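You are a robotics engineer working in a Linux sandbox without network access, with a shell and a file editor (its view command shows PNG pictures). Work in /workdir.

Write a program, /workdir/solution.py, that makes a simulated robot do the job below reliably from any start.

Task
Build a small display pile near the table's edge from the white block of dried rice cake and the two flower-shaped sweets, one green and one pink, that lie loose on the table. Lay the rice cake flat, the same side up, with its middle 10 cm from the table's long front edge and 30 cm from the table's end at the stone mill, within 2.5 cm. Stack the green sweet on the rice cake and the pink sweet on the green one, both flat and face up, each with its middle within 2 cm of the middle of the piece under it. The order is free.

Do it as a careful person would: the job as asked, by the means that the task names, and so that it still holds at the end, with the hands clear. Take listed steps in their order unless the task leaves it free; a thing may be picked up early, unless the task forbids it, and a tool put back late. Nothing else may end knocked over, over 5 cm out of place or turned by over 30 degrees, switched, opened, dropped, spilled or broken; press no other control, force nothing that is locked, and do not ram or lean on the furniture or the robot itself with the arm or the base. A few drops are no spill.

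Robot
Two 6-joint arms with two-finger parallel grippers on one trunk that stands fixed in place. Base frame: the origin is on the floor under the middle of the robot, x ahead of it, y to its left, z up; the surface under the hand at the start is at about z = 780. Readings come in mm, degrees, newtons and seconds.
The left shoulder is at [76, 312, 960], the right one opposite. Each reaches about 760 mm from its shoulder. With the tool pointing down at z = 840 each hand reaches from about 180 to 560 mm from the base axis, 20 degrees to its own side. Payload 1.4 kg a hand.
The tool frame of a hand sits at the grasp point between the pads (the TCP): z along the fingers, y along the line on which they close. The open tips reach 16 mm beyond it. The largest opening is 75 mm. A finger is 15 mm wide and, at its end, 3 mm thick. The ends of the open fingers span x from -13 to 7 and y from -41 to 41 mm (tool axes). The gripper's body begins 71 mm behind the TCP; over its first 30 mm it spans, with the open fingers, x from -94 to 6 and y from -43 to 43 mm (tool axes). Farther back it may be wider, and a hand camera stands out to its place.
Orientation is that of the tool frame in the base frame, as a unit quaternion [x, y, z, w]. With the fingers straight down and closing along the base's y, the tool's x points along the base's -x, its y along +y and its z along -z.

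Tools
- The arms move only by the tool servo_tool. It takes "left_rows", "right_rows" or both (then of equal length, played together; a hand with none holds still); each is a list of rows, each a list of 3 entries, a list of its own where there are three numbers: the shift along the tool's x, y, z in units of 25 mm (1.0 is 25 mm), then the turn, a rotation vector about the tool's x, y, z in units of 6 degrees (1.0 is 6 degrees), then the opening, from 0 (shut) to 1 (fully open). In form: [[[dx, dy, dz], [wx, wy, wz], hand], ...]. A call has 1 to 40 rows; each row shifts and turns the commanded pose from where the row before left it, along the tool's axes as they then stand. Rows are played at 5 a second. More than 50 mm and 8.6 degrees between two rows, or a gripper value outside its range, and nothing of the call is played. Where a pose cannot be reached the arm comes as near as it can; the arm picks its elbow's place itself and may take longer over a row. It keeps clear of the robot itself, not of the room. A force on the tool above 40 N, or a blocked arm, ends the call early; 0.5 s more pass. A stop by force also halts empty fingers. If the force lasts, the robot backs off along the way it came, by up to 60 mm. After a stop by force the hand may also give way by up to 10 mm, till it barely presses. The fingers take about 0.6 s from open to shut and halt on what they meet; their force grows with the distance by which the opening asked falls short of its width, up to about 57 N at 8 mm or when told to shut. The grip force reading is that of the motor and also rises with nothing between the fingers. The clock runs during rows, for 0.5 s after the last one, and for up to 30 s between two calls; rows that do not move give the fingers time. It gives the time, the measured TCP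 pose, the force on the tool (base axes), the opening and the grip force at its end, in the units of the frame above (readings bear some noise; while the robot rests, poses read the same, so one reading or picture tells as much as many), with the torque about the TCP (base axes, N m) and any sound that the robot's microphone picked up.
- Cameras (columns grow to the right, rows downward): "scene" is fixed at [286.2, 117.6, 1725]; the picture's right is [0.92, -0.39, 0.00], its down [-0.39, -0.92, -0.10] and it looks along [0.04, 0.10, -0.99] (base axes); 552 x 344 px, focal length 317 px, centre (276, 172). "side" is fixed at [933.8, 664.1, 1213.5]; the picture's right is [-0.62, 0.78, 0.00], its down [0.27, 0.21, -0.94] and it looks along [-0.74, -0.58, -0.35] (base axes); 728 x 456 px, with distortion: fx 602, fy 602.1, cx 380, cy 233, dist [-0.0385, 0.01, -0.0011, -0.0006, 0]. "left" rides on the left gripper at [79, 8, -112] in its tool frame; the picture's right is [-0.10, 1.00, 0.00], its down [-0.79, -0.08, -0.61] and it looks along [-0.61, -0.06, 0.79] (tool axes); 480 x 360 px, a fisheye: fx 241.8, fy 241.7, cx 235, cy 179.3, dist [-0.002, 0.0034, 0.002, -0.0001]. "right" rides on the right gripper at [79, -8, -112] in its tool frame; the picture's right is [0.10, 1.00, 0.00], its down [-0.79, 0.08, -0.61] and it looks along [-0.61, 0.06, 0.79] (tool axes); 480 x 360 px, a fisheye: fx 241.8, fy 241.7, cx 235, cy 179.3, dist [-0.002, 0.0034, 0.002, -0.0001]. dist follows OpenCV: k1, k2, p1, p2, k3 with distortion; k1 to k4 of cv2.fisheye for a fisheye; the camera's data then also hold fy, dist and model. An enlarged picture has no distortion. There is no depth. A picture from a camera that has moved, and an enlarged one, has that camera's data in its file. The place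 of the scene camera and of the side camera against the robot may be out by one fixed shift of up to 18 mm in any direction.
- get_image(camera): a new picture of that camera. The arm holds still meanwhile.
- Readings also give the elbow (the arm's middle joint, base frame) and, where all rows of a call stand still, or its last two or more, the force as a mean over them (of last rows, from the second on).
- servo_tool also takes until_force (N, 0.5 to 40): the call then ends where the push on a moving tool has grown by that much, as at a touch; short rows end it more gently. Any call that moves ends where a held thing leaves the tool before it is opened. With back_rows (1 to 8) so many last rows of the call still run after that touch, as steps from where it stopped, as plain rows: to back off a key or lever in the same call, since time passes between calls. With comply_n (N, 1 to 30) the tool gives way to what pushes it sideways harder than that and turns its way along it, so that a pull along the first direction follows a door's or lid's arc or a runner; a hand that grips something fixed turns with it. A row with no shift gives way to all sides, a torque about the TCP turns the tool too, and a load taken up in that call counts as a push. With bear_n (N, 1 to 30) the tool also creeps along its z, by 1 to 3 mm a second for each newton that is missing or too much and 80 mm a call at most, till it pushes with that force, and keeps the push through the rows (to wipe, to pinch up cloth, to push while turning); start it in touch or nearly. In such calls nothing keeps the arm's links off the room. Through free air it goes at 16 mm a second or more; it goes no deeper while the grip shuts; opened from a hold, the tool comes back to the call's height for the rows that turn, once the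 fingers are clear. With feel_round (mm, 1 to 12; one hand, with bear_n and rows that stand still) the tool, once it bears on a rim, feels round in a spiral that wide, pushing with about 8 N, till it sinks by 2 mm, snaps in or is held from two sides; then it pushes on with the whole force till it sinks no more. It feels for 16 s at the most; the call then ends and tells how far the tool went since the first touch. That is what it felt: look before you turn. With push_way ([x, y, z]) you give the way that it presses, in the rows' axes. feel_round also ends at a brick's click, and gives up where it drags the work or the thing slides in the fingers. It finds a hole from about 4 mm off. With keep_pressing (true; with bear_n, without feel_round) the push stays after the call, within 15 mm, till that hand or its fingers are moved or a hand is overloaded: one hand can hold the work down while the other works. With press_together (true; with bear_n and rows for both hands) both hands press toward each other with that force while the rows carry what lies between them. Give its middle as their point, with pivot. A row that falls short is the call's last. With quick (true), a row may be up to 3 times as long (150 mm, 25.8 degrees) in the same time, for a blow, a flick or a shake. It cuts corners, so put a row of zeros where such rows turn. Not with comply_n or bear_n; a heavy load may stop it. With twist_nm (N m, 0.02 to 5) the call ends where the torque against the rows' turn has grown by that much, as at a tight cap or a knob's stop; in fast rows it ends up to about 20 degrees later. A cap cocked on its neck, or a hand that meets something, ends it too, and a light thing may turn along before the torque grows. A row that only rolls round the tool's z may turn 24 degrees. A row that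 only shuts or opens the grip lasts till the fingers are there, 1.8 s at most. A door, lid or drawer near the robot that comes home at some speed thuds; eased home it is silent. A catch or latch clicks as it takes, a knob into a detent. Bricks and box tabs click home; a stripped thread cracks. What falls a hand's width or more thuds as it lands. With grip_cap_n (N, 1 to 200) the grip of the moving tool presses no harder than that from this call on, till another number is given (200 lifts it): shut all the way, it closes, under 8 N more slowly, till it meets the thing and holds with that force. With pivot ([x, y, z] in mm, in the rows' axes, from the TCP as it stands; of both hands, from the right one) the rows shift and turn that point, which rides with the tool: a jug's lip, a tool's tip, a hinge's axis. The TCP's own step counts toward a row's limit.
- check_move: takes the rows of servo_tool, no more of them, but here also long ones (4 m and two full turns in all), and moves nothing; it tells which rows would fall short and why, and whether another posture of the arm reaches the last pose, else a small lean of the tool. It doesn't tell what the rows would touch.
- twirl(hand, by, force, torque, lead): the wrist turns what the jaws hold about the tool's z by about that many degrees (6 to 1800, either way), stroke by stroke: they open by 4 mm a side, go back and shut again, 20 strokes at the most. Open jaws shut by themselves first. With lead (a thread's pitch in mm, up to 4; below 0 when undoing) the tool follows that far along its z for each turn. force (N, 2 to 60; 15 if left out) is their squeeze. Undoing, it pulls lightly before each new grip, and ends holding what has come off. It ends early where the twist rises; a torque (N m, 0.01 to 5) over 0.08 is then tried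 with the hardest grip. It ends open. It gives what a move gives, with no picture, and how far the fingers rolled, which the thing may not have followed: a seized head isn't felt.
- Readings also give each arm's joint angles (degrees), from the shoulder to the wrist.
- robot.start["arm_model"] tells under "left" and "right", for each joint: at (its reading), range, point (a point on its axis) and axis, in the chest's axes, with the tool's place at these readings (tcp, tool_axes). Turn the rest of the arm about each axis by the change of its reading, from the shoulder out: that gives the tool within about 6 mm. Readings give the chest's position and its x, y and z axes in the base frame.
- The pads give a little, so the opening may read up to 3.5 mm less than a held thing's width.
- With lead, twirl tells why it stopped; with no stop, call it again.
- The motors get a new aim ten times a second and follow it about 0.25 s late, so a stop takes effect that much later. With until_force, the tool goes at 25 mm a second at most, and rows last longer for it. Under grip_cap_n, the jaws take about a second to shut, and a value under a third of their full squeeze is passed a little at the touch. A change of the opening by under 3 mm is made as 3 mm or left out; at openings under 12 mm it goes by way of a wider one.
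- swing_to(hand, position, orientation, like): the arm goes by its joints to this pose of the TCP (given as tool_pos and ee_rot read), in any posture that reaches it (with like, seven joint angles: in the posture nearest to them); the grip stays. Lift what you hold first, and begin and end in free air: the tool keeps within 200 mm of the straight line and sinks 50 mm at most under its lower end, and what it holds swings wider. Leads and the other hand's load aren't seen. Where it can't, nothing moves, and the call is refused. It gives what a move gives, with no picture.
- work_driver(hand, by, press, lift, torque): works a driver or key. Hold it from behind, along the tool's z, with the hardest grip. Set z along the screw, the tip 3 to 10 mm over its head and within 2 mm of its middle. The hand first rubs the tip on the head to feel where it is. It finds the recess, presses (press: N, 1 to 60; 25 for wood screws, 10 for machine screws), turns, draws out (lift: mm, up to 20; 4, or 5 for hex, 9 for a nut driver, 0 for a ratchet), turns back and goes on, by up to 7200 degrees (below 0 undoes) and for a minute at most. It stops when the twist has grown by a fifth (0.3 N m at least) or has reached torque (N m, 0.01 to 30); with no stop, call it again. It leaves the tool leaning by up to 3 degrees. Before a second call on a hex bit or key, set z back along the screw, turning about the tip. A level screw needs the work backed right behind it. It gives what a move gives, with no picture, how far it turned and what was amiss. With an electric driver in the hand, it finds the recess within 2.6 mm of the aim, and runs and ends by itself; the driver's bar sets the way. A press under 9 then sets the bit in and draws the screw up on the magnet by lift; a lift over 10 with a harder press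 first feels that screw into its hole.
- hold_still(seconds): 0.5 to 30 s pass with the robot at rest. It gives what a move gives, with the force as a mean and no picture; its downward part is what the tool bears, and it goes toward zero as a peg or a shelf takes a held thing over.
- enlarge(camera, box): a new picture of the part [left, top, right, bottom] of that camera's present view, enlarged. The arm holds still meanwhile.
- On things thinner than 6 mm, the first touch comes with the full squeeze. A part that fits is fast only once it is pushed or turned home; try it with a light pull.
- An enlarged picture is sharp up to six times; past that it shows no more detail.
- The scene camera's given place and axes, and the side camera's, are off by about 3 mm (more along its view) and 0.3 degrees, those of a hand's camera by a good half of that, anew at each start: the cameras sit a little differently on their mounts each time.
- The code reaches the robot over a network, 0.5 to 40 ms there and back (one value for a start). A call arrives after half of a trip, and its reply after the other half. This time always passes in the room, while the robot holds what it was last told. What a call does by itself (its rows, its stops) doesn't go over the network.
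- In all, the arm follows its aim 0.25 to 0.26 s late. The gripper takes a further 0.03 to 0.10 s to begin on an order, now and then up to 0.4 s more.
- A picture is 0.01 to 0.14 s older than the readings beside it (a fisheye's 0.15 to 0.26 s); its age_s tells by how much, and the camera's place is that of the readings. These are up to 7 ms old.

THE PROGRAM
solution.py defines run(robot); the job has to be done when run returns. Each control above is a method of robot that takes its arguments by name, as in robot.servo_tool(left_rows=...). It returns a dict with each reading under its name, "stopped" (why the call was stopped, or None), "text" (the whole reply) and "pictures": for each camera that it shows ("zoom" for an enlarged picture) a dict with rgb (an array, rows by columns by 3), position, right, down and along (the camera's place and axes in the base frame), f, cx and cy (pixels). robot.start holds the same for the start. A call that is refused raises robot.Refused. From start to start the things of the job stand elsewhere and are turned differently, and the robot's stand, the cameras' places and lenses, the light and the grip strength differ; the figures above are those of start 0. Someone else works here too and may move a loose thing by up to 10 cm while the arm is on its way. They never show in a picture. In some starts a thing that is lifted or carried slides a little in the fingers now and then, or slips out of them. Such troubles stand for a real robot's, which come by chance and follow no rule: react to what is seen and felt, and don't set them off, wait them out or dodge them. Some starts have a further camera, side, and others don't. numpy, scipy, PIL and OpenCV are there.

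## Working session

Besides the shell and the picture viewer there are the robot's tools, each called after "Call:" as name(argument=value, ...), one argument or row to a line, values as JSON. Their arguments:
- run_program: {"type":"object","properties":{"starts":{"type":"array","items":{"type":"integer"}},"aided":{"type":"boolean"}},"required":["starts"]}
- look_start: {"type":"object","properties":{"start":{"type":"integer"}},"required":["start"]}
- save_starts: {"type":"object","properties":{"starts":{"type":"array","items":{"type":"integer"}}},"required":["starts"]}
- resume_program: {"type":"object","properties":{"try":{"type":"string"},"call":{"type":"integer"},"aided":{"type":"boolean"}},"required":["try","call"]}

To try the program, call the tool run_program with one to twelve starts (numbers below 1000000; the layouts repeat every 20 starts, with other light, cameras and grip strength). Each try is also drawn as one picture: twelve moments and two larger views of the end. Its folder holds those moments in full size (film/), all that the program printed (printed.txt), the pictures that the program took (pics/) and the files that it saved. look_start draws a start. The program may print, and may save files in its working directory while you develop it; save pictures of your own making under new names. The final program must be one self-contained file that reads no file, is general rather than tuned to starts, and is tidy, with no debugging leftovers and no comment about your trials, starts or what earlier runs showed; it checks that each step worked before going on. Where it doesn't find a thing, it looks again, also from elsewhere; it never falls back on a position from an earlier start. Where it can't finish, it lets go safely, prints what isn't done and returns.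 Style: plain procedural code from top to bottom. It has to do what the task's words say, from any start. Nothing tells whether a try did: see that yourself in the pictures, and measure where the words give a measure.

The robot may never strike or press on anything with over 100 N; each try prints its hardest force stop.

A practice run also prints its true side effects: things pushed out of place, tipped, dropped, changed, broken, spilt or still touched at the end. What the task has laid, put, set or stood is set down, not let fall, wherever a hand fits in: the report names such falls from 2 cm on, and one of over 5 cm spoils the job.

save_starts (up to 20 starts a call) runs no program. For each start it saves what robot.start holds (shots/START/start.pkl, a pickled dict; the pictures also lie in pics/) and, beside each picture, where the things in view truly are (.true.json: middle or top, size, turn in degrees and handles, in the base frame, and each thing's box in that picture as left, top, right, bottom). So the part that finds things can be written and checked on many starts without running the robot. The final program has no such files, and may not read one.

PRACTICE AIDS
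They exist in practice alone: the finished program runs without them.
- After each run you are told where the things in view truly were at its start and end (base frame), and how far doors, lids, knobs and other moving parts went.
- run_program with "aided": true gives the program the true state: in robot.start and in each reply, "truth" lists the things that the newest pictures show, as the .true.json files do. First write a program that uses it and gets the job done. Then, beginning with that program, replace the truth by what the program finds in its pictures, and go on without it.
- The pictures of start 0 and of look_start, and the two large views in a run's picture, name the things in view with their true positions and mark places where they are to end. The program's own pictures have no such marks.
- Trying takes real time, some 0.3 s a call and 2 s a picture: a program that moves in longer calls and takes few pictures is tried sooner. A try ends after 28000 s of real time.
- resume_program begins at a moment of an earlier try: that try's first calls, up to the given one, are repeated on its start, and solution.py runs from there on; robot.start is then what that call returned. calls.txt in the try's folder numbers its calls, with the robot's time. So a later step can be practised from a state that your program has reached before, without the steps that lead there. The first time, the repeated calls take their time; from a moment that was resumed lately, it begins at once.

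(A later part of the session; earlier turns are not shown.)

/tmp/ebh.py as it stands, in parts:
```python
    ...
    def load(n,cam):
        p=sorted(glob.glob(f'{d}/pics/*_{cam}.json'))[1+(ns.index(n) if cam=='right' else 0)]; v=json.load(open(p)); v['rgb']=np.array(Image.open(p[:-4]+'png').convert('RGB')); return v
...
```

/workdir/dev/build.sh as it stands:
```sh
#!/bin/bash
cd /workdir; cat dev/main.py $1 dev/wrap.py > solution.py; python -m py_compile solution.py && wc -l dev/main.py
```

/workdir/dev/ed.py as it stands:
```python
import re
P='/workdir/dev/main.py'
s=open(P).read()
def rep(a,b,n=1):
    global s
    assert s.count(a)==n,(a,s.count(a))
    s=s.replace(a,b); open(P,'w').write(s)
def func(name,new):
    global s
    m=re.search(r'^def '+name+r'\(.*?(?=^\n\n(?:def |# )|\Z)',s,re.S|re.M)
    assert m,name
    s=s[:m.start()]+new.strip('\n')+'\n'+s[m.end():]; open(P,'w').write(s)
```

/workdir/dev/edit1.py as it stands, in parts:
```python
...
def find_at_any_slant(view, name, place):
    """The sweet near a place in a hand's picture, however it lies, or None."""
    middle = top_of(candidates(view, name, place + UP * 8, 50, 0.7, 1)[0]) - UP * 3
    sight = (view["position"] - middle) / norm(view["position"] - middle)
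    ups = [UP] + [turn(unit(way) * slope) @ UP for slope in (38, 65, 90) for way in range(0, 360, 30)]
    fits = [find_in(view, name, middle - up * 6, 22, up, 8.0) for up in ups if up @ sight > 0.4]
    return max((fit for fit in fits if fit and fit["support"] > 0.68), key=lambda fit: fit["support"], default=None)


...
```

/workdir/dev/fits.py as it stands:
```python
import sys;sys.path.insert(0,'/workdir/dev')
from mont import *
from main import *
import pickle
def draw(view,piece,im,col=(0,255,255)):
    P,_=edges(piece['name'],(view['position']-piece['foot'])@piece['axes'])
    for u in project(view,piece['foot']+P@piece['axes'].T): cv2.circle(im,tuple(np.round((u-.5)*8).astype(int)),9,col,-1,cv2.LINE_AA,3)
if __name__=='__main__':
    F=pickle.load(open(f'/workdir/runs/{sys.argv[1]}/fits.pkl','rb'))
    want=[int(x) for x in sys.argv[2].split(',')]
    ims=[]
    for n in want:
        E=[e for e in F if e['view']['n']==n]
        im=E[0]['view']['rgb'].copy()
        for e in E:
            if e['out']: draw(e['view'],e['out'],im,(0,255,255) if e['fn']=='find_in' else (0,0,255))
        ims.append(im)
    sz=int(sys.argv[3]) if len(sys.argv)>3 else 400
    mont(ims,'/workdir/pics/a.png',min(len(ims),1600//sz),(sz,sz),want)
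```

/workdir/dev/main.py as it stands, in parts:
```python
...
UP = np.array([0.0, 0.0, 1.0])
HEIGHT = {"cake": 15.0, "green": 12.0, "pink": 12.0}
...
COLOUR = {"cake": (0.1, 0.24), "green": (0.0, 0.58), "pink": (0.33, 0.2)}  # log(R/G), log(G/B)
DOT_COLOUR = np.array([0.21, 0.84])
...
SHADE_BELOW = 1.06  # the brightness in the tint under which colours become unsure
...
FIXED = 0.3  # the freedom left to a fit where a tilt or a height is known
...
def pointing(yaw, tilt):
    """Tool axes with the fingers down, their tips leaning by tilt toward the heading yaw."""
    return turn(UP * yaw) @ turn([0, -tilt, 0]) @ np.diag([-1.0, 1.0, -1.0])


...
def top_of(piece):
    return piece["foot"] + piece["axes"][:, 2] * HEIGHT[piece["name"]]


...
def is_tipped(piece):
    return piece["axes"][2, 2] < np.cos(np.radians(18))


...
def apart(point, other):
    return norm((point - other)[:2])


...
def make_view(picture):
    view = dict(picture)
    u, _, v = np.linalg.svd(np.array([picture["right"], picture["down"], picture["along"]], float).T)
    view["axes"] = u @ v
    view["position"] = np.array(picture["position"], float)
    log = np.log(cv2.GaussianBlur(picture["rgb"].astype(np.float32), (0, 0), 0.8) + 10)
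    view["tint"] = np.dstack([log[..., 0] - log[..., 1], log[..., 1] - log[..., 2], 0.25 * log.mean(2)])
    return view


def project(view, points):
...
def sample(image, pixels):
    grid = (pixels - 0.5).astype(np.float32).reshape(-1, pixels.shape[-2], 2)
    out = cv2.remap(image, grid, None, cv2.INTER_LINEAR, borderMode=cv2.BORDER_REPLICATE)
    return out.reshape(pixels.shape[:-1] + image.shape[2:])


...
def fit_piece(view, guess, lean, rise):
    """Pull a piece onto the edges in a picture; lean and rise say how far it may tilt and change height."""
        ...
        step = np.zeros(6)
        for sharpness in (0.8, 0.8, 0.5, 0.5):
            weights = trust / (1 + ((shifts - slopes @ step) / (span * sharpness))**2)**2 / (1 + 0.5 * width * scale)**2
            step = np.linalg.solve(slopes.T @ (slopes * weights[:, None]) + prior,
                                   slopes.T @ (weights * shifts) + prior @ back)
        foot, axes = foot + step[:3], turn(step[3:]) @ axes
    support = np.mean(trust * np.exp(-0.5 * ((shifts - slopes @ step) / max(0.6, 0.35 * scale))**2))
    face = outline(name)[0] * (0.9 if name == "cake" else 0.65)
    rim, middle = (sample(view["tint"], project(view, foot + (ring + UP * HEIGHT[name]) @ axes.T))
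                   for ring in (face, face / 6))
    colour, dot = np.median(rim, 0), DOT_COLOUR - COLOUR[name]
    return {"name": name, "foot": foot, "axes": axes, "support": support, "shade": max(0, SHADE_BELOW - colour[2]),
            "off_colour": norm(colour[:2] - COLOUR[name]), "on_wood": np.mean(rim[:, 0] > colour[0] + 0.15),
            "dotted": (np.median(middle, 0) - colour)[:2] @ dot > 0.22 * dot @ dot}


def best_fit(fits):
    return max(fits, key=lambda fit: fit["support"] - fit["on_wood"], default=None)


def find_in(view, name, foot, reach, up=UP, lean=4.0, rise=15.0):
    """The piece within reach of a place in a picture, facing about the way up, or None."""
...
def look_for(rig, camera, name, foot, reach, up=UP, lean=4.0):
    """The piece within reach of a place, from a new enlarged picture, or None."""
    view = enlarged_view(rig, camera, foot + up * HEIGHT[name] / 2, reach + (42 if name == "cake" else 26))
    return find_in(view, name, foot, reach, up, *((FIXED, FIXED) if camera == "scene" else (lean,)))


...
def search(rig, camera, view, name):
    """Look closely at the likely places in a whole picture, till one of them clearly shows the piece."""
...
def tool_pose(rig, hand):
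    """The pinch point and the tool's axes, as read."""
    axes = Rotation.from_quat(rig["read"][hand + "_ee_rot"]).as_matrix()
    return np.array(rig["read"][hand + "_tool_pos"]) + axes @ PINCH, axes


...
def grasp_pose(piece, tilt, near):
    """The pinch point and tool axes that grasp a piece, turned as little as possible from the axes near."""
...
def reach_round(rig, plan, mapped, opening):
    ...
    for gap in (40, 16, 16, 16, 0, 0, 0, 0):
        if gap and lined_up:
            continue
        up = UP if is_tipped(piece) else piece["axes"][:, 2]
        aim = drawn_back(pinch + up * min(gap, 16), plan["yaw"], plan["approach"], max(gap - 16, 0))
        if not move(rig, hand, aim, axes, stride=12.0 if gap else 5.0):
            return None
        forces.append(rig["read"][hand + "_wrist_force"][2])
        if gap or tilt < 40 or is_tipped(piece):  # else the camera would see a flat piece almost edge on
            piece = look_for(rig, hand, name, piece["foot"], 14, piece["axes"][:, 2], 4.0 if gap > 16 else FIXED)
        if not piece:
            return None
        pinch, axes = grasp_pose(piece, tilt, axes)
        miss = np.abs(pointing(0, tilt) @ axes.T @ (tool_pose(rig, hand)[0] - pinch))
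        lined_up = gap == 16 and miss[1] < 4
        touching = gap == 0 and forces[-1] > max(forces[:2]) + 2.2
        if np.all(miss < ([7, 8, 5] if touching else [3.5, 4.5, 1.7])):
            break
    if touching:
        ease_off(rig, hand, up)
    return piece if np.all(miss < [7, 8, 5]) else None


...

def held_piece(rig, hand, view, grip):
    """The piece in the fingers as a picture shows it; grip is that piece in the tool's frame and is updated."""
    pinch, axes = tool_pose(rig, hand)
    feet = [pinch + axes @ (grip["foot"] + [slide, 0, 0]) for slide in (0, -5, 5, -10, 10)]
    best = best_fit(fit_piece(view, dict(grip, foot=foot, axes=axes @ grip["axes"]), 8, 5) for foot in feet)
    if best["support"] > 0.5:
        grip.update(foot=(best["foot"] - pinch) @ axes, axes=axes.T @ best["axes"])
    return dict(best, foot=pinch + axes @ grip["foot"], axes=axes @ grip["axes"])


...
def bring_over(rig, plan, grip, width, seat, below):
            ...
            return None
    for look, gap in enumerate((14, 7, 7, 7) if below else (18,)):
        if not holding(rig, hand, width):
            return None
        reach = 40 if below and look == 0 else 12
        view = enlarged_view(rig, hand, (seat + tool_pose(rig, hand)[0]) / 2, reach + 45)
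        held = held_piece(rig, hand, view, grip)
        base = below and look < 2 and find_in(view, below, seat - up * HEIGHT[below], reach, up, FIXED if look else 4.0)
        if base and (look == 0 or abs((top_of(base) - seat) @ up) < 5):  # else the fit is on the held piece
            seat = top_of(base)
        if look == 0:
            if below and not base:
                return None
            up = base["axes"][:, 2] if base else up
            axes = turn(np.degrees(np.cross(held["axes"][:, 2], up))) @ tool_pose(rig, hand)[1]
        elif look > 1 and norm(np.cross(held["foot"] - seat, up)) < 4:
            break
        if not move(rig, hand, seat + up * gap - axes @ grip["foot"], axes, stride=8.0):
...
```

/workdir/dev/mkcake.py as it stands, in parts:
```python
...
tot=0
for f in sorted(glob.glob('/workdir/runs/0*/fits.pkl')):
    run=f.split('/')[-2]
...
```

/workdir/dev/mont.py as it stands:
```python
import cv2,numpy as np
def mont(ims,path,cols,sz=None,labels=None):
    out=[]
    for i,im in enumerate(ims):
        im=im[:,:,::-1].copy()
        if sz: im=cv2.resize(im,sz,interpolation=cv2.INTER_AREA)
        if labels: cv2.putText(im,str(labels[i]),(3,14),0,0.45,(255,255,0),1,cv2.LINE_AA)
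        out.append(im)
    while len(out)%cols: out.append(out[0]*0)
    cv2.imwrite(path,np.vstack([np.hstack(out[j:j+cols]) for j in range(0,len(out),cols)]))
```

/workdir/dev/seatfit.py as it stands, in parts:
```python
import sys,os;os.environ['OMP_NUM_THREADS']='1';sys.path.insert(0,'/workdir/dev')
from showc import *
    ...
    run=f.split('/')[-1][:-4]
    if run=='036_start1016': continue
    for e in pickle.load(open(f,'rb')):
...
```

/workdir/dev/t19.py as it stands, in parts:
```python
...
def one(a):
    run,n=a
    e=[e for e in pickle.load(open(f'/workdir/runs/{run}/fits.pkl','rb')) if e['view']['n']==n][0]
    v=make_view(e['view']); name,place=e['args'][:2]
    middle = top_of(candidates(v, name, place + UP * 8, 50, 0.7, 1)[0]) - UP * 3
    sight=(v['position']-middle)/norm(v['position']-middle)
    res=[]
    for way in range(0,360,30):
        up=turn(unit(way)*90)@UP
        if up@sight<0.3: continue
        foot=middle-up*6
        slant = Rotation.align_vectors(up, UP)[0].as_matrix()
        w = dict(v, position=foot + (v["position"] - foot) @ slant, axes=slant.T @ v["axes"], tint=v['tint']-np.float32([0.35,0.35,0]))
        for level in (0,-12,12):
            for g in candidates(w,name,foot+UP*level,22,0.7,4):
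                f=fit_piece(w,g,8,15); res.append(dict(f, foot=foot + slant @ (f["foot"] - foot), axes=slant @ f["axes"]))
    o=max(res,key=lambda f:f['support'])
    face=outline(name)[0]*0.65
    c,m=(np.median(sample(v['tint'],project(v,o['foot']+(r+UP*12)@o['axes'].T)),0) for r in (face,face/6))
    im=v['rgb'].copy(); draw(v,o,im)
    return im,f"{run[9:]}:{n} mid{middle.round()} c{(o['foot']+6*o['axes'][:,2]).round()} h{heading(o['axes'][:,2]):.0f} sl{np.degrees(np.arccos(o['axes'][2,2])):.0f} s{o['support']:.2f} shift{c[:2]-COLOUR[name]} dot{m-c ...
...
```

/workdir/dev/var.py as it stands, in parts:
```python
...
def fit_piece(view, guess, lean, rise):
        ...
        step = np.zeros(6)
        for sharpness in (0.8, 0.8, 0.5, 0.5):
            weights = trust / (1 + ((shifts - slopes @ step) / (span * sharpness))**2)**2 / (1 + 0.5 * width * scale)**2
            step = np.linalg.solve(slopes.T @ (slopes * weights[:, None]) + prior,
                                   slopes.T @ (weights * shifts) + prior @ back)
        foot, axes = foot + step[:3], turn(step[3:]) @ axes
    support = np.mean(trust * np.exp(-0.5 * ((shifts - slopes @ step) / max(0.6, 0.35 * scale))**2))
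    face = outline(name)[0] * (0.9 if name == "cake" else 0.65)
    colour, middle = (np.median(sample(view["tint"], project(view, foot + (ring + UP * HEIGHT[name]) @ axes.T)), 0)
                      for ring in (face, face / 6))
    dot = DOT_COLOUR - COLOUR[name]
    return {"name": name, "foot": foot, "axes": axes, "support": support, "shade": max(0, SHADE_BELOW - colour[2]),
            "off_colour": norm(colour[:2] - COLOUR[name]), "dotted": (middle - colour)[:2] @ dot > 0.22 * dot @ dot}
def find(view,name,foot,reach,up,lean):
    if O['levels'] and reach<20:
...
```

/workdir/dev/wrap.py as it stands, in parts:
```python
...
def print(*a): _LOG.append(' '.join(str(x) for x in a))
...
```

View /workdir/pics/a.png

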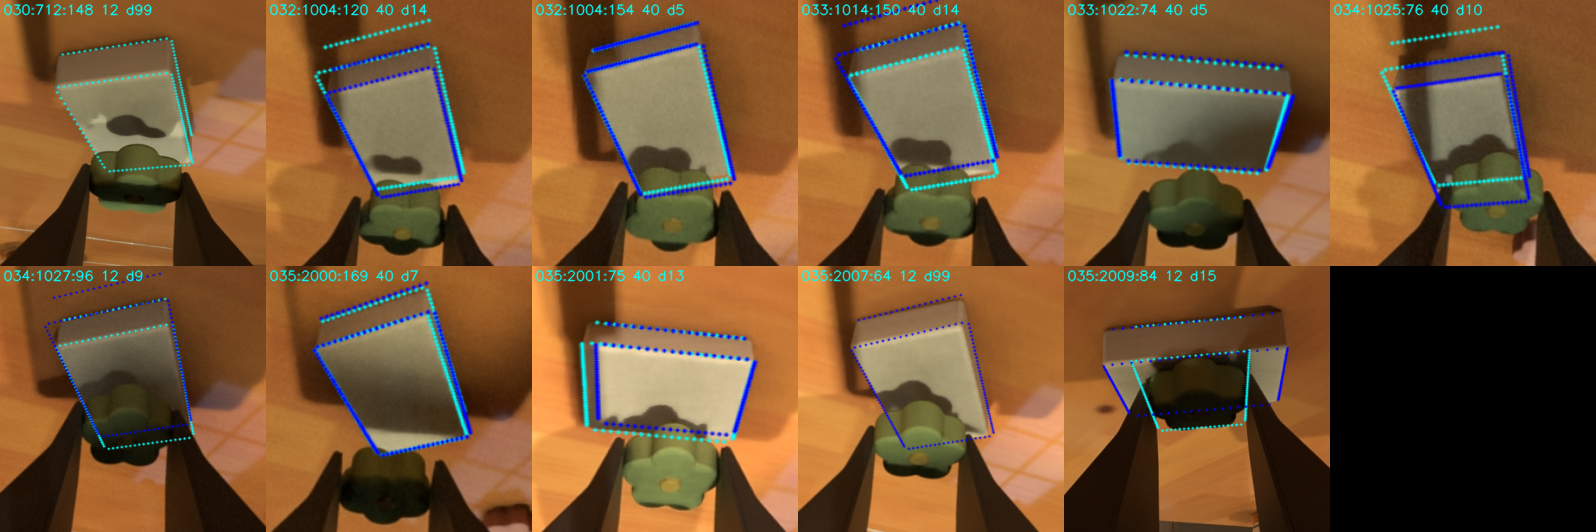

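```bash
cd /workdir/dev && python - <<'E'
from ed import *
rep('''    rim, middle = (sample(view["tint"], project(view, foot + (ring + UP * HEIGHT[name]) @ axes.T))
                   for ring in (face, face / 6))
    colour, dot = np.median(rim, 0), DOT_COLOUR - COLOUR[name]
    return {"name": name, "foot": foot, "axes": axes, "support": support, "shade": max(0, SHADE_BELOW - colour[2]),
            "off_colour": norm(colour[:2] - COLOUR[name]), "on_wood": np.mean(rim[:, 0] > colour[0] + 0.15),
            "dotted": (np.median(middle, 0) - colour)[:2] @ dot > 0.22 * dot @ dot}
''','''    colour, middle = (np.median(sample(view["tint"], project(view, foot + (ring + UP * HEIGHT[name]) @ axes.T)), 0)
                      for ring in (face, face / 6))
    dot = DOT_COLOUR - COLOUR[name]
    return {"name": name, "foot": foot, "axes": axes, "support": support, "shade": max(0, SHADE_BELOW - colour[2]),
            "off_colour": norm(colour[:2] - COLOUR[name]), "dotted": (middle - colour)[:2] @ dot > 0.22 * dot @ dot}
''')
rep('''key=lambda fit: fit["support"] - fit["on_wood"], default=None)''','''key=lambda fit: fit["support"], default=None)''')
E
cat > seatfit2.py <<'E'
import sys,os;os.environ['OMP_NUM_THREADS']='1';sys.path.insert(0,'/workdir/dev')
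from fits import *
import main,glob
if not os.path.exists('/workdir/dev/seatset.pkl'):
    S=[]
    for f in sorted(glob.glob('/workdir/runs/0*/fits.pkl')):
        run=f.split('/')[-2]
        if int(run[:3])<27 or run=='036_start1016': continue
        F=pickle.load(open(f,'rb'))
        for i,e in enumerate(F):
            if e['fn']=='find_in' and i and F[i-1]['fn']=='held_piece' and F[i-1]['view']['n']==e['view']['n']:
                S.append(dict(e,run=run,held=F[i-1]['out']))
    pickle.dump(S,open('/workdir/dev/seatset.pkl','wb'))
S=pickle.load(open('/workdir/dev/seatset.pkl','rb'))
plain=main.in_picture
def masked(view,pixels):
    ok=plain(view,pixels)
    if 'hid' in view: ok=ok&(norm(pixels-view['hid'][0],axis=-1)>view['hid'][1])
    return ok
R=[]
for e in S:
    if e['args'][0]!='cake': continue
    v=make_view(e['view'])
    main.in_picture=plain; a=find_in(v,*e['args'])
    h=e['held']; mid=(h['foot']+top_of(h))/2
    v['hid']=project(v,mid),v['f']*17.5/norm(mid-v['position'])
    # keep candidate centres usable: mask only edges
    def es(view,tint,pixels,normals,span,scale,_f=main.edge_shifts):
        s,t=_f(view,tint,pixels,normals,span,scale); return s,t*masked(view,pixels)
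    keep=main.edge_shifts; main.edge_shifts=es; b=find_in(v,*e['args']); main.edge_shifts=keep
    R.append((e,a,b))
print(len(R),'none',sum(not a for e,a,b in R),sum(not b for e,a,b in R))
ims=[];lab=[]
for e,a,b in R:
    d=norm(a['foot']-b['foot']) if a and b else 99
    d2=norm(a['foot']-e['out']['foot']) if a and e['out'] else 99
    if d>4 or d2>8:
        im=e['view']['rgb'].copy()
        if a: draw(e['view'],a,im,(0,255,255))
        if b: draw(e['view'],b,im,(0,0,255))
        p=a or b or e['held']
        c=project(e['view'],top_of(p)); h=int(e['view']['f']*55/norm(e['view']['position']-p['foot']))
        ims.append(cv2.getRectSubPix(im,(2*h,2*h),(float(c[0]),float(c[1])))); lab.append(e['run'].replace('_start',':')+':%d %d d%.0f'%(e['view']['n'],e['args'][2],d))
print(len(ims)); mont(ims[:36],'/workdir/pics/a.png',6,(266,266),lab[:36])
E
python seatfit2.py
```

```text
202 none 1 3
16
```

View /workdir/pics/a.png

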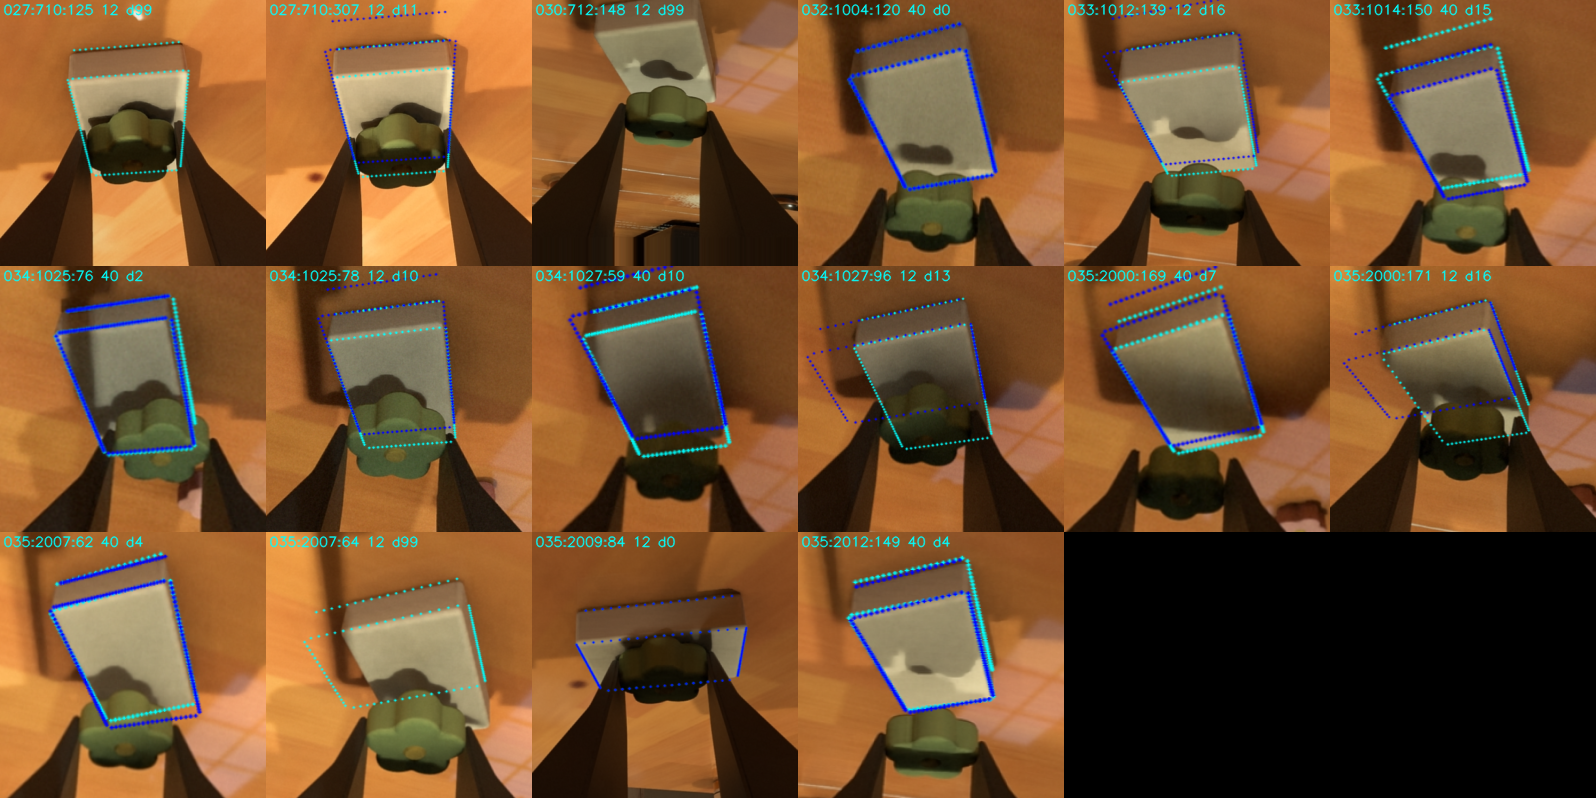

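```bash
cd /workdir && cat > dev/desc.py <<'E'
import re,glob,pickle,sys,numpy as np
from numpy.linalg import norm
num=lambda s:np.array([float(x) for x in re.findall(r'-?\d+\.?\d*',s)])
def sequences(run):
    L=open(f'/workdir/runs/{run}/dbg.txt').read().split('\n'); out=[];cur=None
    for l in L:
        if '> plan_carry {' in l: cur=dict(plan=eval(l.split('plan_carry ')[1]),steps=[],run=run)
        elif cur is None: continue
        elif m:=re.match(r'#(\d+) t\S+ . rows\d+ (\[.*?\]) F(\[.*?\])',l): cur['steps'].append(dict(n=int(m[1]),p=num(m[2]),F=num(m[3])))
        elif m:=re.match(r'  > find_in (\w+) (\[.*?\])',l):
            if cur['steps']: cur['steps'][-1]['foot']=num(m[2]); cur['name']=m[1]; cur['steps'][-1]['s']=float(re.search(r' s(\d\.\d+)',l)[1])
        elif '> reach_round' in l: cur['ok']='None' not in l; out.append(cur); cur=None
    return out
if __name__=='__main__':
    runs=[f.split('/')[-1] for p in sys.argv[1:] for f in sorted(glob.glob(f'/workdir/runs/{p}*'))]
    S=[s for r in runs if r!='036_start1016' for s in sequences(r) if 'name' in s]
    for name in ('cake','green','pink'):
        J=[];A=[];B=[];bad=[]
        for s in S:
            if s['name']!=name: continue
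            T=[t for t in s['steps'] if 'foot' in t]
            for a,b in zip(T,T[1:]): J.append(norm(a['foot']-b['foot']))
            if len(T)<4: continue
            tilt=np.radians(s['plan']['tilt']); clear=lambda t:t['p'][2]-16*np.cos(tilt)-7*np.sin(tilt)-t['foot'][2]
            base=max(T[1]['F'][2],T[2]['F'][2])
            for t in T[1:]:
                if clear(t)>9.5:
                    A.append(t['F'][2]); B.append(t['F'][2]-base)
                    if t['F'][2]>3.5 or t['F'][2]-base>2.2: bad.append((s['run'],t['n'],round(clear(t),1),t['F'][2],base,s['ok']))
        print(name,'jumps',np.percentile(J,[50,90,99,99.7,100]).round(1),'F high',np.percentile(A,[1,50,90,99,100]).round(1),len(A))
        for b in bad: print('   ',b)
    R={(r['run'],r['n']):r for r in pickle.load(open('/workdir/dev/var_keep2.pkl','rb')) if r['fit']}
    Y={'left':[],'right':[]}
    for s in S:
        T=[t for t in s['steps'] if (s['run'],t['n']+1) in R]
        if s['name']=='cake' and len(T)>3:
            side=np.array([-np.sin(np.radians(s['plan']['yaw'])),np.cos(np.radians(s['plan']['yaw'])),0])
            tilt=np.radians(s['plan']['tilt'])
            for t in T[2:]:
                f=R[s['run'],t['n']+1]['fit']; ax=f['axes'][:,0]*np.sign(f['axes'][:,0]@side)
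                if t['p'][2]-16*np.cos(tilt)-7*np.sin(tilt)-f['foot'][2]<12: Y[s['plan']['hand']].append((f['foot']-t['p'])@ax); break
    for h in Y: print(h,len(Y[h]),np.percentile(Y[h],[0,5,25,50,75,95,100]).round(1))
E
python dev/desc.py 03
```

```text
cake jumps [ 1.9  4.   6.7 18.4 24.4] F high [-0.3  1.2  2.   2.8  4.1] 207
    ('034_start1037', 13, np.float64(22.1), np.float64(4.1), np.float64(4.1), True)
    ('036_start1031', 17, np.float64(11.2), np.float64(4.1), np.float64(1.9), True)
green jumps [1.1 3.3 5.4 5.9 6.1] F high [-0.9  0.7  1.8  2.6  2.9] 149
pink jumps [1.2 3.3 5.  6.4 6.5] F high [-0.9  0.8  2.   2.4  2.7] 159
left 62 [-4.5 -3.4 -1.8 -0.3  0.9  2.4  3.8]
right 33 [-2.5 -1.9 -0.9  0.1  0.5  2.1  3. ]
```

```bash
cd /workdir && python - <<'E'
import pickle,numpy as np,sys,glob
sys.path.insert(0,'dev')
from desc import *
S=pickle.load(open('dev/seatset.pkl','rb'))
for name in ('cake','green'):
    for reach in (40,12):
        s=[e['out']['support'] for e in S if e['args'][0]==name and e['args'][2]==reach and e['out']]
        print(name,reach,len(s),sum(1 for e in S if e['args'][0]==name and e['args'][2]==reach and not e['out']),np.percentile(s,[0,5,25,50]).round(2))
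    d=[(np.linalg.norm((e['out']['foot']-e['args'][1])[:2]),e['run'],e['view']['n'],round(e['out']['support'],2)) for e in S if e['args'][0]==name and e['args'][2]==12 and e['out']]
    print(np.percentile([x[0] for x in d],[50,90,99]).round(1),[(round(x[0]),)+x[1:] for x in sorted(d)[-8:]])
runs=[f.split('/')[-1] for f in sorted(glob.glob('/workdir/runs/02[4-9]*')+glob.glob('/workdir/runs/03*'))]
J=[]
for r in runs:
    for s in sequences(r):
        if s.get('name') in('green','pink'):
            T=[t for t in s['steps'] if 'foot' in t]
            for a,b in zip(T,T[1:]): J.append((round(norm((a['foot']-b['foot'])[:2]),1),r,b['n'],s['ok'],s['plan'].get('place_tilt')!=s['plan']['tilt']))
print(len(J),sorted(J)[-14:])
E
```

```text
cake 40 101 0 [0.64 0.68 0.75 0.79]
cake 12 100 1 [0.56 0.59 0.65 0.67]
[ 1.3  2.9 13.8] [(3, '035_start2002', 88, np.float64(0.61)), (4, '027_start705', 131, np.float64(0.65)), (4, '032_start1004', 122, np.float64(0.59)), (4, '032_start1005', 69, np.float64(0.72)), (11, '034_start1027', 61, np.float64(0.58)), (11, '034_start1025', 78, np.float64(0.59)), (14, '035_start2004', 70, np.float64(0.57)), (16, '035_start2009', 84, np.float64(0.6))]
green 40 76 0 [0.66 0.7  0.76 0.8 ]
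green 12 64 12 [0.53 0.57 0.61 0.66]
[1.3 2.3 5.8] [(2, '033_start1023', 112, np.float64(0.61)), (2, '035_start2009', 161, np.float64(0.68)), (2, '030_start725', 155, np.float64(0.73)), (3, '034_start1037', 119, np.float64(0.64)), (3, '034_start1051', 107, np.float64(0.63)), (3, '036_start1031', 111, np.float64(0.67)), (4, '034_start1035', 104, np.float64(0.61)), (9, '033_start1020', 151, np.float64(0.69))]
794 [(np.float64(4.6), '032_start1005', 54, True, False), (np.float64(4.7), '030_start740', 128, True, False), (np.float64(4.8), '030_start716', 113, True, False), (np.float64(4.9), '034_start1025', 63, True, False), (np.float64(4.9), '035_start2008', 110, True, False), (np.float64(5.0), '030_start716', 72, True, False), (np.float64(5.1), '027_start700', 128, False, False), (np.float64(5.1), '030_start715', 79, True, False), (np.float64(5.1), '033_start1020', 96, True, False), (np.float64(5.1), '034_start1035', 50, True, False), (np.float64(5.7), '030_start740', 206, True, True), (np.float64(5.8), '030_start716', 111, True, False), (np.float64(5.9), '033_start1015', 57, True, False), (np.float64(6.2), '030_start740', 267, True, True)]
```

```bash
cd /workdir/dev && python - <<'E'
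from ed import *
rep('''        if base and (look == 0 or abs((top_of(base) - seat) @ up) < 5):  # else the fit is on the held piece
''','''        if base and (look == 0 or norm(top_of(base) - seat) < 6):  # else the held piece has misled the fit
''')
rep('''        if gap or tilt < 40 or is_tipped(piece):  # else the camera would see a flat piece almost edge on
            piece = look_for(rig, hand, name, piece["foot"], 14, piece["axes"][:, 2], 4.0 if gap > 16 else FIXED)
        if not piece:
            return None
        pinch, axes = grasp_pose(piece, tilt, axes)
        miss = np.abs(pointing(0, tilt) @ axes.T @ (tool_pose(rig, hand)[0] - pinch))
        lined_up = gap == 16 and miss[1] < 4
        touching = gap == 0 and forces[-1] > max(forces[:2]) + 2.2
''','''        foot = piece["foot"]
        if gap or tilt < 40 or is_tipped(piece):  # else the camera would see a flat piece almost edge on
            piece = look_for(rig, hand, name, foot, 14, piece["axes"][:, 2], 4.0 if gap > 16 else FIXED)
        if not piece or apart(piece["foot"], foot) > 10:
            return None
        pinch, axes = grasp_pose(piece, tilt, axes)
        miss = np.abs(pointing(0, tilt) @ axes.T @ (tool_pose(rig, hand)[0] - pinch))
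        lined_up = gap == 16 and miss[1] < 3
        touching = forces[-1] > min(3.0, max(forces[:2])) + 2.2
        if touching and miss[2] > 7:  # a fingertip has come down on the piece
            return None
''')
E
sed -n '/^def reach_round/,/^def holding/p' main.py; cd ..; dev/build.sh
```

```text
def reach_round(rig, plan, mapped, opening):
    """Bring the open fingers round a mapped piece. Gives the piece as the hand sees it, or None if that failed."""
    hand, name, tilt = plan["hand"], mapped["name"], plan["tilt"]
    for pinch, axes in way_in(rig, plan, mapped["foot"]):
        move(rig, hand, pinch, axes, opening, stride=40.0)
    piece = look_for(rig, hand, name, mapped["foot"], 55, mapped["axes"][:, 2])
    if not piece:
        return None
    # The arm's frame and the map disagree a little; a greater difference means that the piece was moved.
    last_drift, rig["drift"][hand] = rig["drift"][hand], piece["foot"] - mapped["foot"]
    if min(apart(rig["drift"][hand], last_drift), apart(piece["foot"], mapped["foot"])) > 35:
        return None
    pinch, axes = grasp_pose(piece, tilt, tool_pose(rig, hand)[1])
    forces, lined_up = [], False
    for gap in (40, 16, 16, 16, 0, 0, 0, 0):
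        if gap and lined_up:
            continue
        up = UP if is_tipped(piece) else piece["axes"][:, 2]
        aim = drawn_back(pinch + up * min(gap, 16), plan["yaw"], plan["approach"], max(gap - 16, 0))
        if not move(rig, hand, aim, axes, stride=12.0 if gap else 5.0):
            return None
        forces.append(rig["read"][hand + "_wrist_force"][2])
        foot = piece["foot"]
        if gap or tilt < 40 or is_tipped(piece):  # else the camera would see a flat piece almost edge on
            piece = look_for(rig, hand, name, foot, 14, piece["axes"][:, 2], 4.0 if gap > 16 else FIXED)
        if not piece or apart(piece["foot"], foot) > 10:
            return None
        pinch, axes = grasp_pose(piece, tilt, axes)
        miss = np.abs(pointing(0, tilt) @ axes.T @ (tool_pose(rig, hand)[0] - pinch))
        lined_up = gap == 16 and miss[1] < 3
        touching = forces[-1] > min(3.0, max(forces[:2])) + 2.2
        if touching and miss[2] > 7:  # a fingertip has come down on the piece
            return None
        if np.all(miss < ([7, 8, 5] if touching else [3.5, 4.5, 1.7])):
            break
    if touching:
        ease_off(rig, hand, up)
    return piece if np.all(miss < [7, 8, 5]) else None


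def holding(rig, hand, width):
991 dev/main.py
```

```bash
cd /workdir && cat > dev/scenefit.py <<'E'
import sys,os;os.environ['OMP_NUM_THREADS']='1';sys.path.insert(0,'/workdir/dev')
from fits import *
import glob
D=[];N=[];H=[]
for f in sorted(glob.glob('/workdir/runs/%s*/fits.pkl'%sys.argv[1])):
    run=f.split('/')[-2]
    if run=='036_start1016': continue
    for e in pickle.load(open(f,'rb')):
        if e['fn']=='find_in' and e['args'][0]=='cake' and (e['view']['position'][2]>1150 or e['args'][2] in (25,60)):
            v=make_view(e['view']); p=find_in(v,*e['args']); o=e['out']
            if p and o: D.append((norm(p['foot']-o['foot']),p['support']-o['support'],p['support'],run,v['n'],e['view']['position'][2]>1150))
            elif p or o: N.append((run,v['n'],'new' if p else 'old',round((p or o)['support'],2),round((p or o)['off_colour'],2)))
        if e['fn']=='held_piece' and e['out']['name']=='cake':
            v=make_view(e['view']); p=fit_piece(v,e['out'],8,5); H.append((norm(p['foot']-e['out']['foot']),p['support'],e['out']['support']))
for sc in (True,False):
    A=np.array([d[:3] for d in D if d[5]==sc]); print(sc,len(A),np.percentile(A,[0,5,50,95,100],axis=0).round(2).T)
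print([(round(d[0],1),d[3],d[4]) for d in sorted(D)[-6:]]); print(N); print('held',np.percentile(H,[0,5,50,95,100],axis=0).round(2).T)
E
(python dev/scenefit.py '03[23]' > /tmp/s1.txt 2>&1 &); python dev/scenefit.py '03[456]'; sleep 10; cat /tmp/s1.txt
```

```text
True 148 [[ 1.000e-02  1.000e-02  2.000e-02  6.000e-02  1.283e+01]
 [-3.000e-02 -2.000e-02  0.000e+00  2.000e-02  1.700e-01]
 [ 5.500e-01  6.200e-01  7.900e-01  9.300e-01  9.600e-01]]
False 12 [[ 1.400e-01  1.500e-01  7.200e-01  4.217e+01  4.252e+01]
 [-3.000e-02 -1.000e-02  1.000e-02  6.000e-02  8.000e-02]
 [ 7.000e-01  7.500e-01  8.400e-01  9.000e-01  9.100e-01]]
[(np.float64(1.3), '034_start1028', 46), (np.float64(4.5), '035_start2012', 24), (np.float64(5.9), '034_start1057', 24), (np.float64(12.8), '034_start1057', 145), (np.float64(41.9), '036_start1018', 24), (np.float64(42.5), '036_start1018', 9)]
[('034_start1057', 144, 'old', np.float64(0.51), np.float64(0.03))]
held [[0.03 0.06 1.45 7.1  7.32]
 [0.54 0.63 0.71 0.79 0.82]
 [0.66 0.68 0.73 0.79 0.82]]
True 125 [[ 0.01  0.01  0.03  0.08  0.13]
 [-0.05 -0.01  0.01  0.03  0.07]
 [ 0.59  0.64  0.81  0.96  0.98]]
False 28 [[ 1.000e-02  1.000e-01  8.300e-01  3.512e+01  4.231e+01]
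 [-4.000e-02 -3.000e-02  0.000e+00  3.000e-02  6.000e-02]
 [ 7.400e-01  7.600e-01  8.200e-01  9.000e-01  9.000e-01]]
[(np.float64(3.8), '032_start1009', 24), (np.float64(4.1), '032_start1000', 14), (np.float64(12.6), '033_start1016', 24), (np.float64(23.8), '033_start1019', 14), (np.float64(41.2), '033_start1018', 24), (np.float64(42.3), '033_start1018', 9)]
[]
held [[0.03 0.11 1.68 9.4  9.75]
 [0.59 0.65 0.74 0.8  0.82]
 [0.63 0.7  0.76 0.81 0.84]]
```

```bash
cd /workdir && cat > dev/cmp.py <<'E'
import sys,os;os.environ['OMP_NUM_THREADS']='1';sys.path.insert(0,'/workdir/dev')
from fits import *
import glob
ims=[];lab=[]
def add(run,e,p):
    im=e['view']['rgb'].copy()
    if e['out']: draw(e['view'],e['out'],im,(0,255,255))
    if p: draw(e['view'],p,im,(0,0,255))
    q=p or e['out']; c=project(e['view'],top_of(q)); h=int(e['view']['f']*55/norm(e['view']['position']-q['foot']))
    ims.append(cv2.getRectSubPix(im,(2*h,2*h),(float(c[0]),float(c[1])))); lab.append(run.replace('_start',':')+':%d'%e['view']['n'])
    print(lab[-1],[ (x['foot'].round(1),np.degrees(x['axes'][:2,2]).round(1),round(x['support'],2)) for x in (e['out'],p) if x])
for spec in '033_start1016:24 033_start1019:14 033_start1018:24 033_start1018:9 034_start1057:144 034_start1057:145'.split():
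    run,n=spec.split(':')
    for e in pickle.load(open(f'/workdir/runs/{run}/fits.pkl','rb')):
        if e['view']['n']==int(n): add(run,e,find_in(make_view(e['view']),*e['args']))
for f in sorted(glob.glob('/workdir/runs/03[45]*/fits.pkl')):
    for e in pickle.load(open(f,'rb')):
        if e['fn']=='held_piece' and e['out']['name']=='cake':
            p=fit_piece(make_view(e['view']),e['out'],8,5)
            if norm(p['foot']-e['out']['foot'])>4 and len(ims)<16: add(f.split('/')[-2],e,p)
mont(ims,'/workdir/pics/a.png',4,(400,400),lab)
E
python dev/cmp.py
```

```text
033:1016:24 [(array([434.7, 227.6, 793.1]), array([-3.9, -4. ]), np.float64(0.75)), (array([434. , 236.9, 784.7]), array([ 2.2, -1. ]), np.float64(0.78))]
033:1019:14 [(array([330. , 252. , 783.5]), array([ 0.3, -6.1]), np.float64(0.77)), (array([328.5, 232.8, 797.5]), array([-2.8, -3.8]), np.float64(0.81))]
033:1018:24 [(array([362.6, 204.4, 751.4]), array([ 3. , -4.3]), np.float64(0.79)), (array([353.1, 172.8, 776. ]), array([ 3.4, -0.6]), np.float64(0.85))]
033:1018:9 [(array([362.6, 202.4, 748. ]), array([ 0.8, -2.7]), np.float64(0.82)), (array([356. , 168.8, 772.8]), array([ 3.4, -0.1]), np.float64(0.85))]
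034:1057:144 [(array([776.5,  72.7, 780. ]), array([-0.1,  0. ]), np.float64(0.51))]
034:1057:145 [(array([776.9,  15.9, 780. ]), array([-0.1,  0. ]), np.float64(0.54)), (array([777. ,   3.1, 780. ]), array([-0.1,  0. ]), np.float64(0.6))]
034:1028:25 [(array([323.3, -59.3, 815.1]), array([-3.2, -1.9]), np.float64(0.73)), (array([320. , -55.6, 819.5]), array([-2. , -6.8]), np.float64(0.69))]
034:1035:21 [(array([ 329.1, -131.6,  812.5]), array([-4.7, 12.1]), np.float64(0.78)), (array([ 327.3, -128.4,  814.5]), array([-5.9,  9.6]), np.float64(0.73))]
034:1037:25 [(array([ 316.6, -163.1,  810.9]), array([-3.2, -8.1]), np.float64(0.67)), (array([ 320.1, -162.1,  807.8]), array([-5.5, -5.6]), np.float64(0.64))]
034:1051:25 [(array([321.5, -80. , 811.7]), array([1.2, 2.8]), np.float64(0.76)), (array([317.8, -75.9, 816.1]), array([1.8, 0.2]), np.float64(0.67))]
034:1057:42 [(array([ 319.9, -172. ,  811.3]), array([-2. , -1.1]), np.float64(0.66)), (array([ 324.8, -169.5,  806.5]), array([-7.7,  2.7]), np.float64(0.54))]
035:2005:21 [(array([ 326.5, -181.2,  827.3]), array([-0.4,  7.6]), np.float64(0.72)), (array([ 323.1, -176.1,  830.7]), array([-1.4,  2. ]), np.float64(0.65))]
035:2006:62 [(array([ 326.1, -100.2,  819.5]), array([-6.1,  2.4]), np.float64(0.7)), (array([ 322.1, -102.4,  822. ]), array([-2.5,  1.7]), np.float64(0.67))]
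035:2008:40 [(array([319.1, -53.9, 811.1]), array([-2.6, -1.7]), np.float64(0.76)), (array([316.4, -50.4, 815.1]), array([-2.5, -6.8]), np.float64(0.63))]
035:2008:80 [(array([329.9, -45.6, 791.3]), array([ 1.6, -1.7]), np.float64(0.75)), (array([327.7, -42.1, 794.8]), array([ 2.1, -5.3]), np.float64(0.71))]
035:2013:70 [(array([ 374.7, -119.9,  804.3]), array([-1. ,  4.9]), np.float64(0.71)), (array([ 371.5, -114.5,  807.9]), array([-1.6,  2.3]), np.float64(0.68))]
```

View /workdir/pics/a.png

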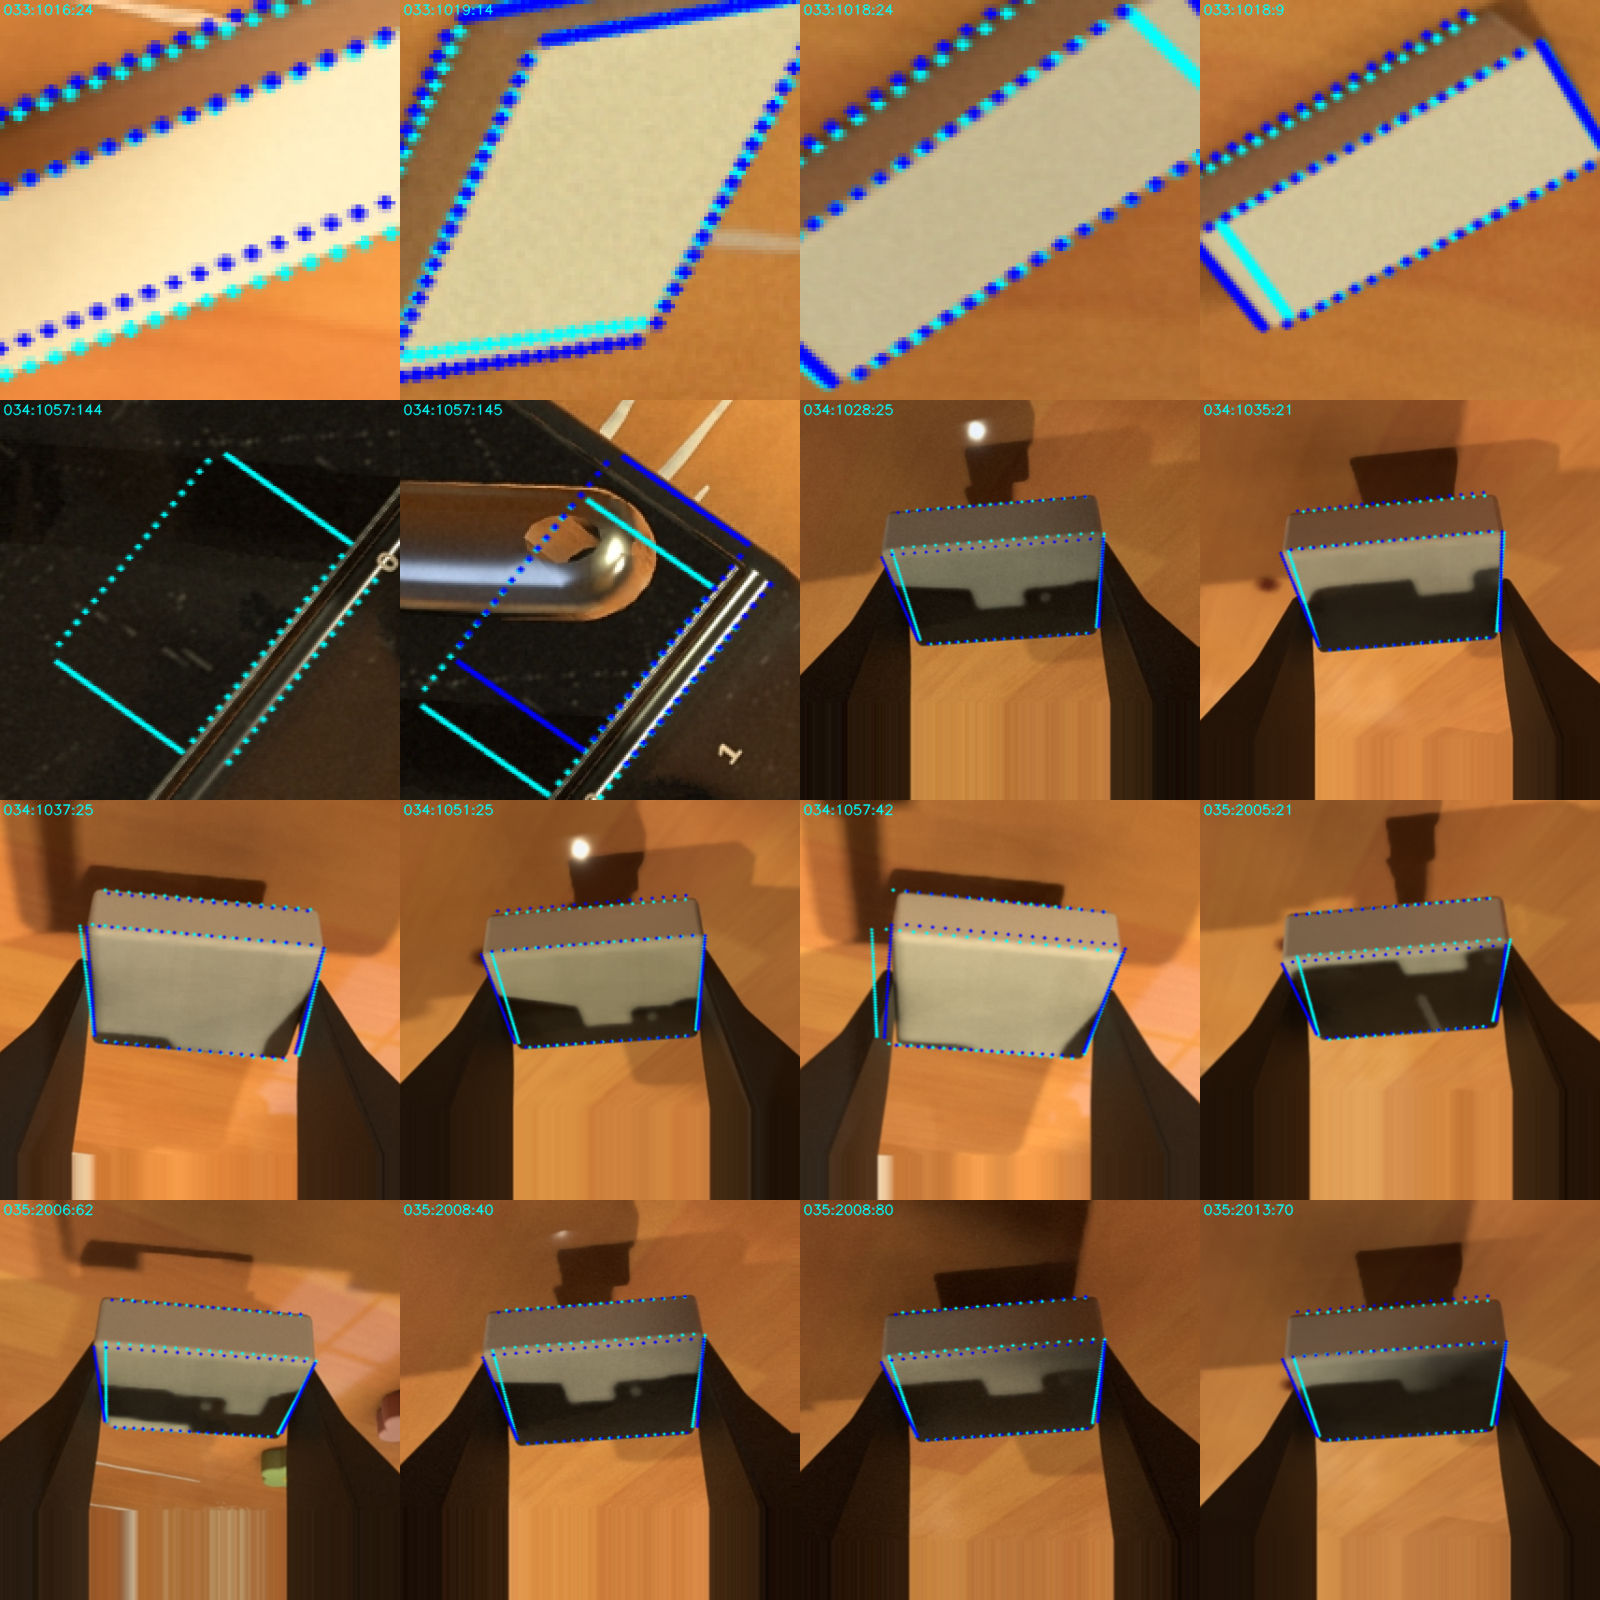

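```bash
cd /workdir && cat > dev/sq.py <<'E'
import sys,os;os.environ['OMP_NUM_THREADS']='1';sys.path.insert(0,'/workdir/dev')
from fits import *
import glob,re
new={(r['run'],r['n']):r['fit'] for r in pickle.load(open('/workdir/dev/var_keep2.pkl','rb')) if r['fit']}
R=[]
for f in sorted(glob.glob('/workdir/runs/03*/fits.pkl')):
    run=f.split('/')[-2]
    if run=='036_start1016': continue
    F=pickle.load(open(f,'rb')); T=open(f'/workdir/runs/{run}/dbg.txt').read()
    for i,e in enumerate(F):
        if e['fn']=='held_piece' and e['out']['name']=='cake' and (run,F[i-1]['view']['n']) in new:
            pre=new[run,F[i-1]['view']['n']]; d0=norm(top_of(pre)-F[i-1]['view']['position'])
            w=float(re.search(r'#%d t.* w(\S+)'%(e['view']['n']-1),T)[1])
            v=make_view(e['view']); o=e['out']; A=o['axes']/norm(o['axes'],axis=0)
            row=[w,norm(top_of(o)-v['position'])-d0]
            for k in (1,2,3,4):
                p=fit_piece(v,dict(o,axes=A*[min(1,(w+k)/60),1,1]),8,5); row+=[norm(top_of(p)-v['position'])-d0,p['support']]
            R.append(row)
R=np.array(R); np.set_printoptions(suppress=True,precision=2,linewidth=150)
print(len(R)); print(np.percentile(R,[5,25,50,75,95],axis=0))
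for lo,hi in((40,50),(50,53),(53,62)): m=(R[:,0]>=lo)&(R[:,0]<hi); print(m.sum(),np.median(R[m],0))
E
python dev/sq.py
```

```text
79
[[48.92 -0.64 -1.66  0.66  0.91  0.66  2.86  0.69  4.47  0.67]
 [50.7   1.71  0.38  0.69  2.27  0.7   4.14  0.71  5.96  0.7 ]
 [51.2   4.33  1.46  0.72  3.61  0.73  5.43  0.74  7.33  0.73]
 [51.4   6.89  3.37  0.75  5.7   0.76  7.47  0.77  9.43  0.77]
 [52.22 11.8   8.39  0.8   9.94  0.8  12.6   0.8  13.96  0.8 ]]
7 [48.2   4.63  0.96  0.73  3.16  0.74  4.98  0.76  7.1   0.73]
69 [51.2   4.33  1.46  0.72  3.61  0.72  5.55  0.73  7.63  0.73]
3 [53.5   3.03  1.58  0.72  3.68  0.73  5.43  0.76  6.68  0.75]
```

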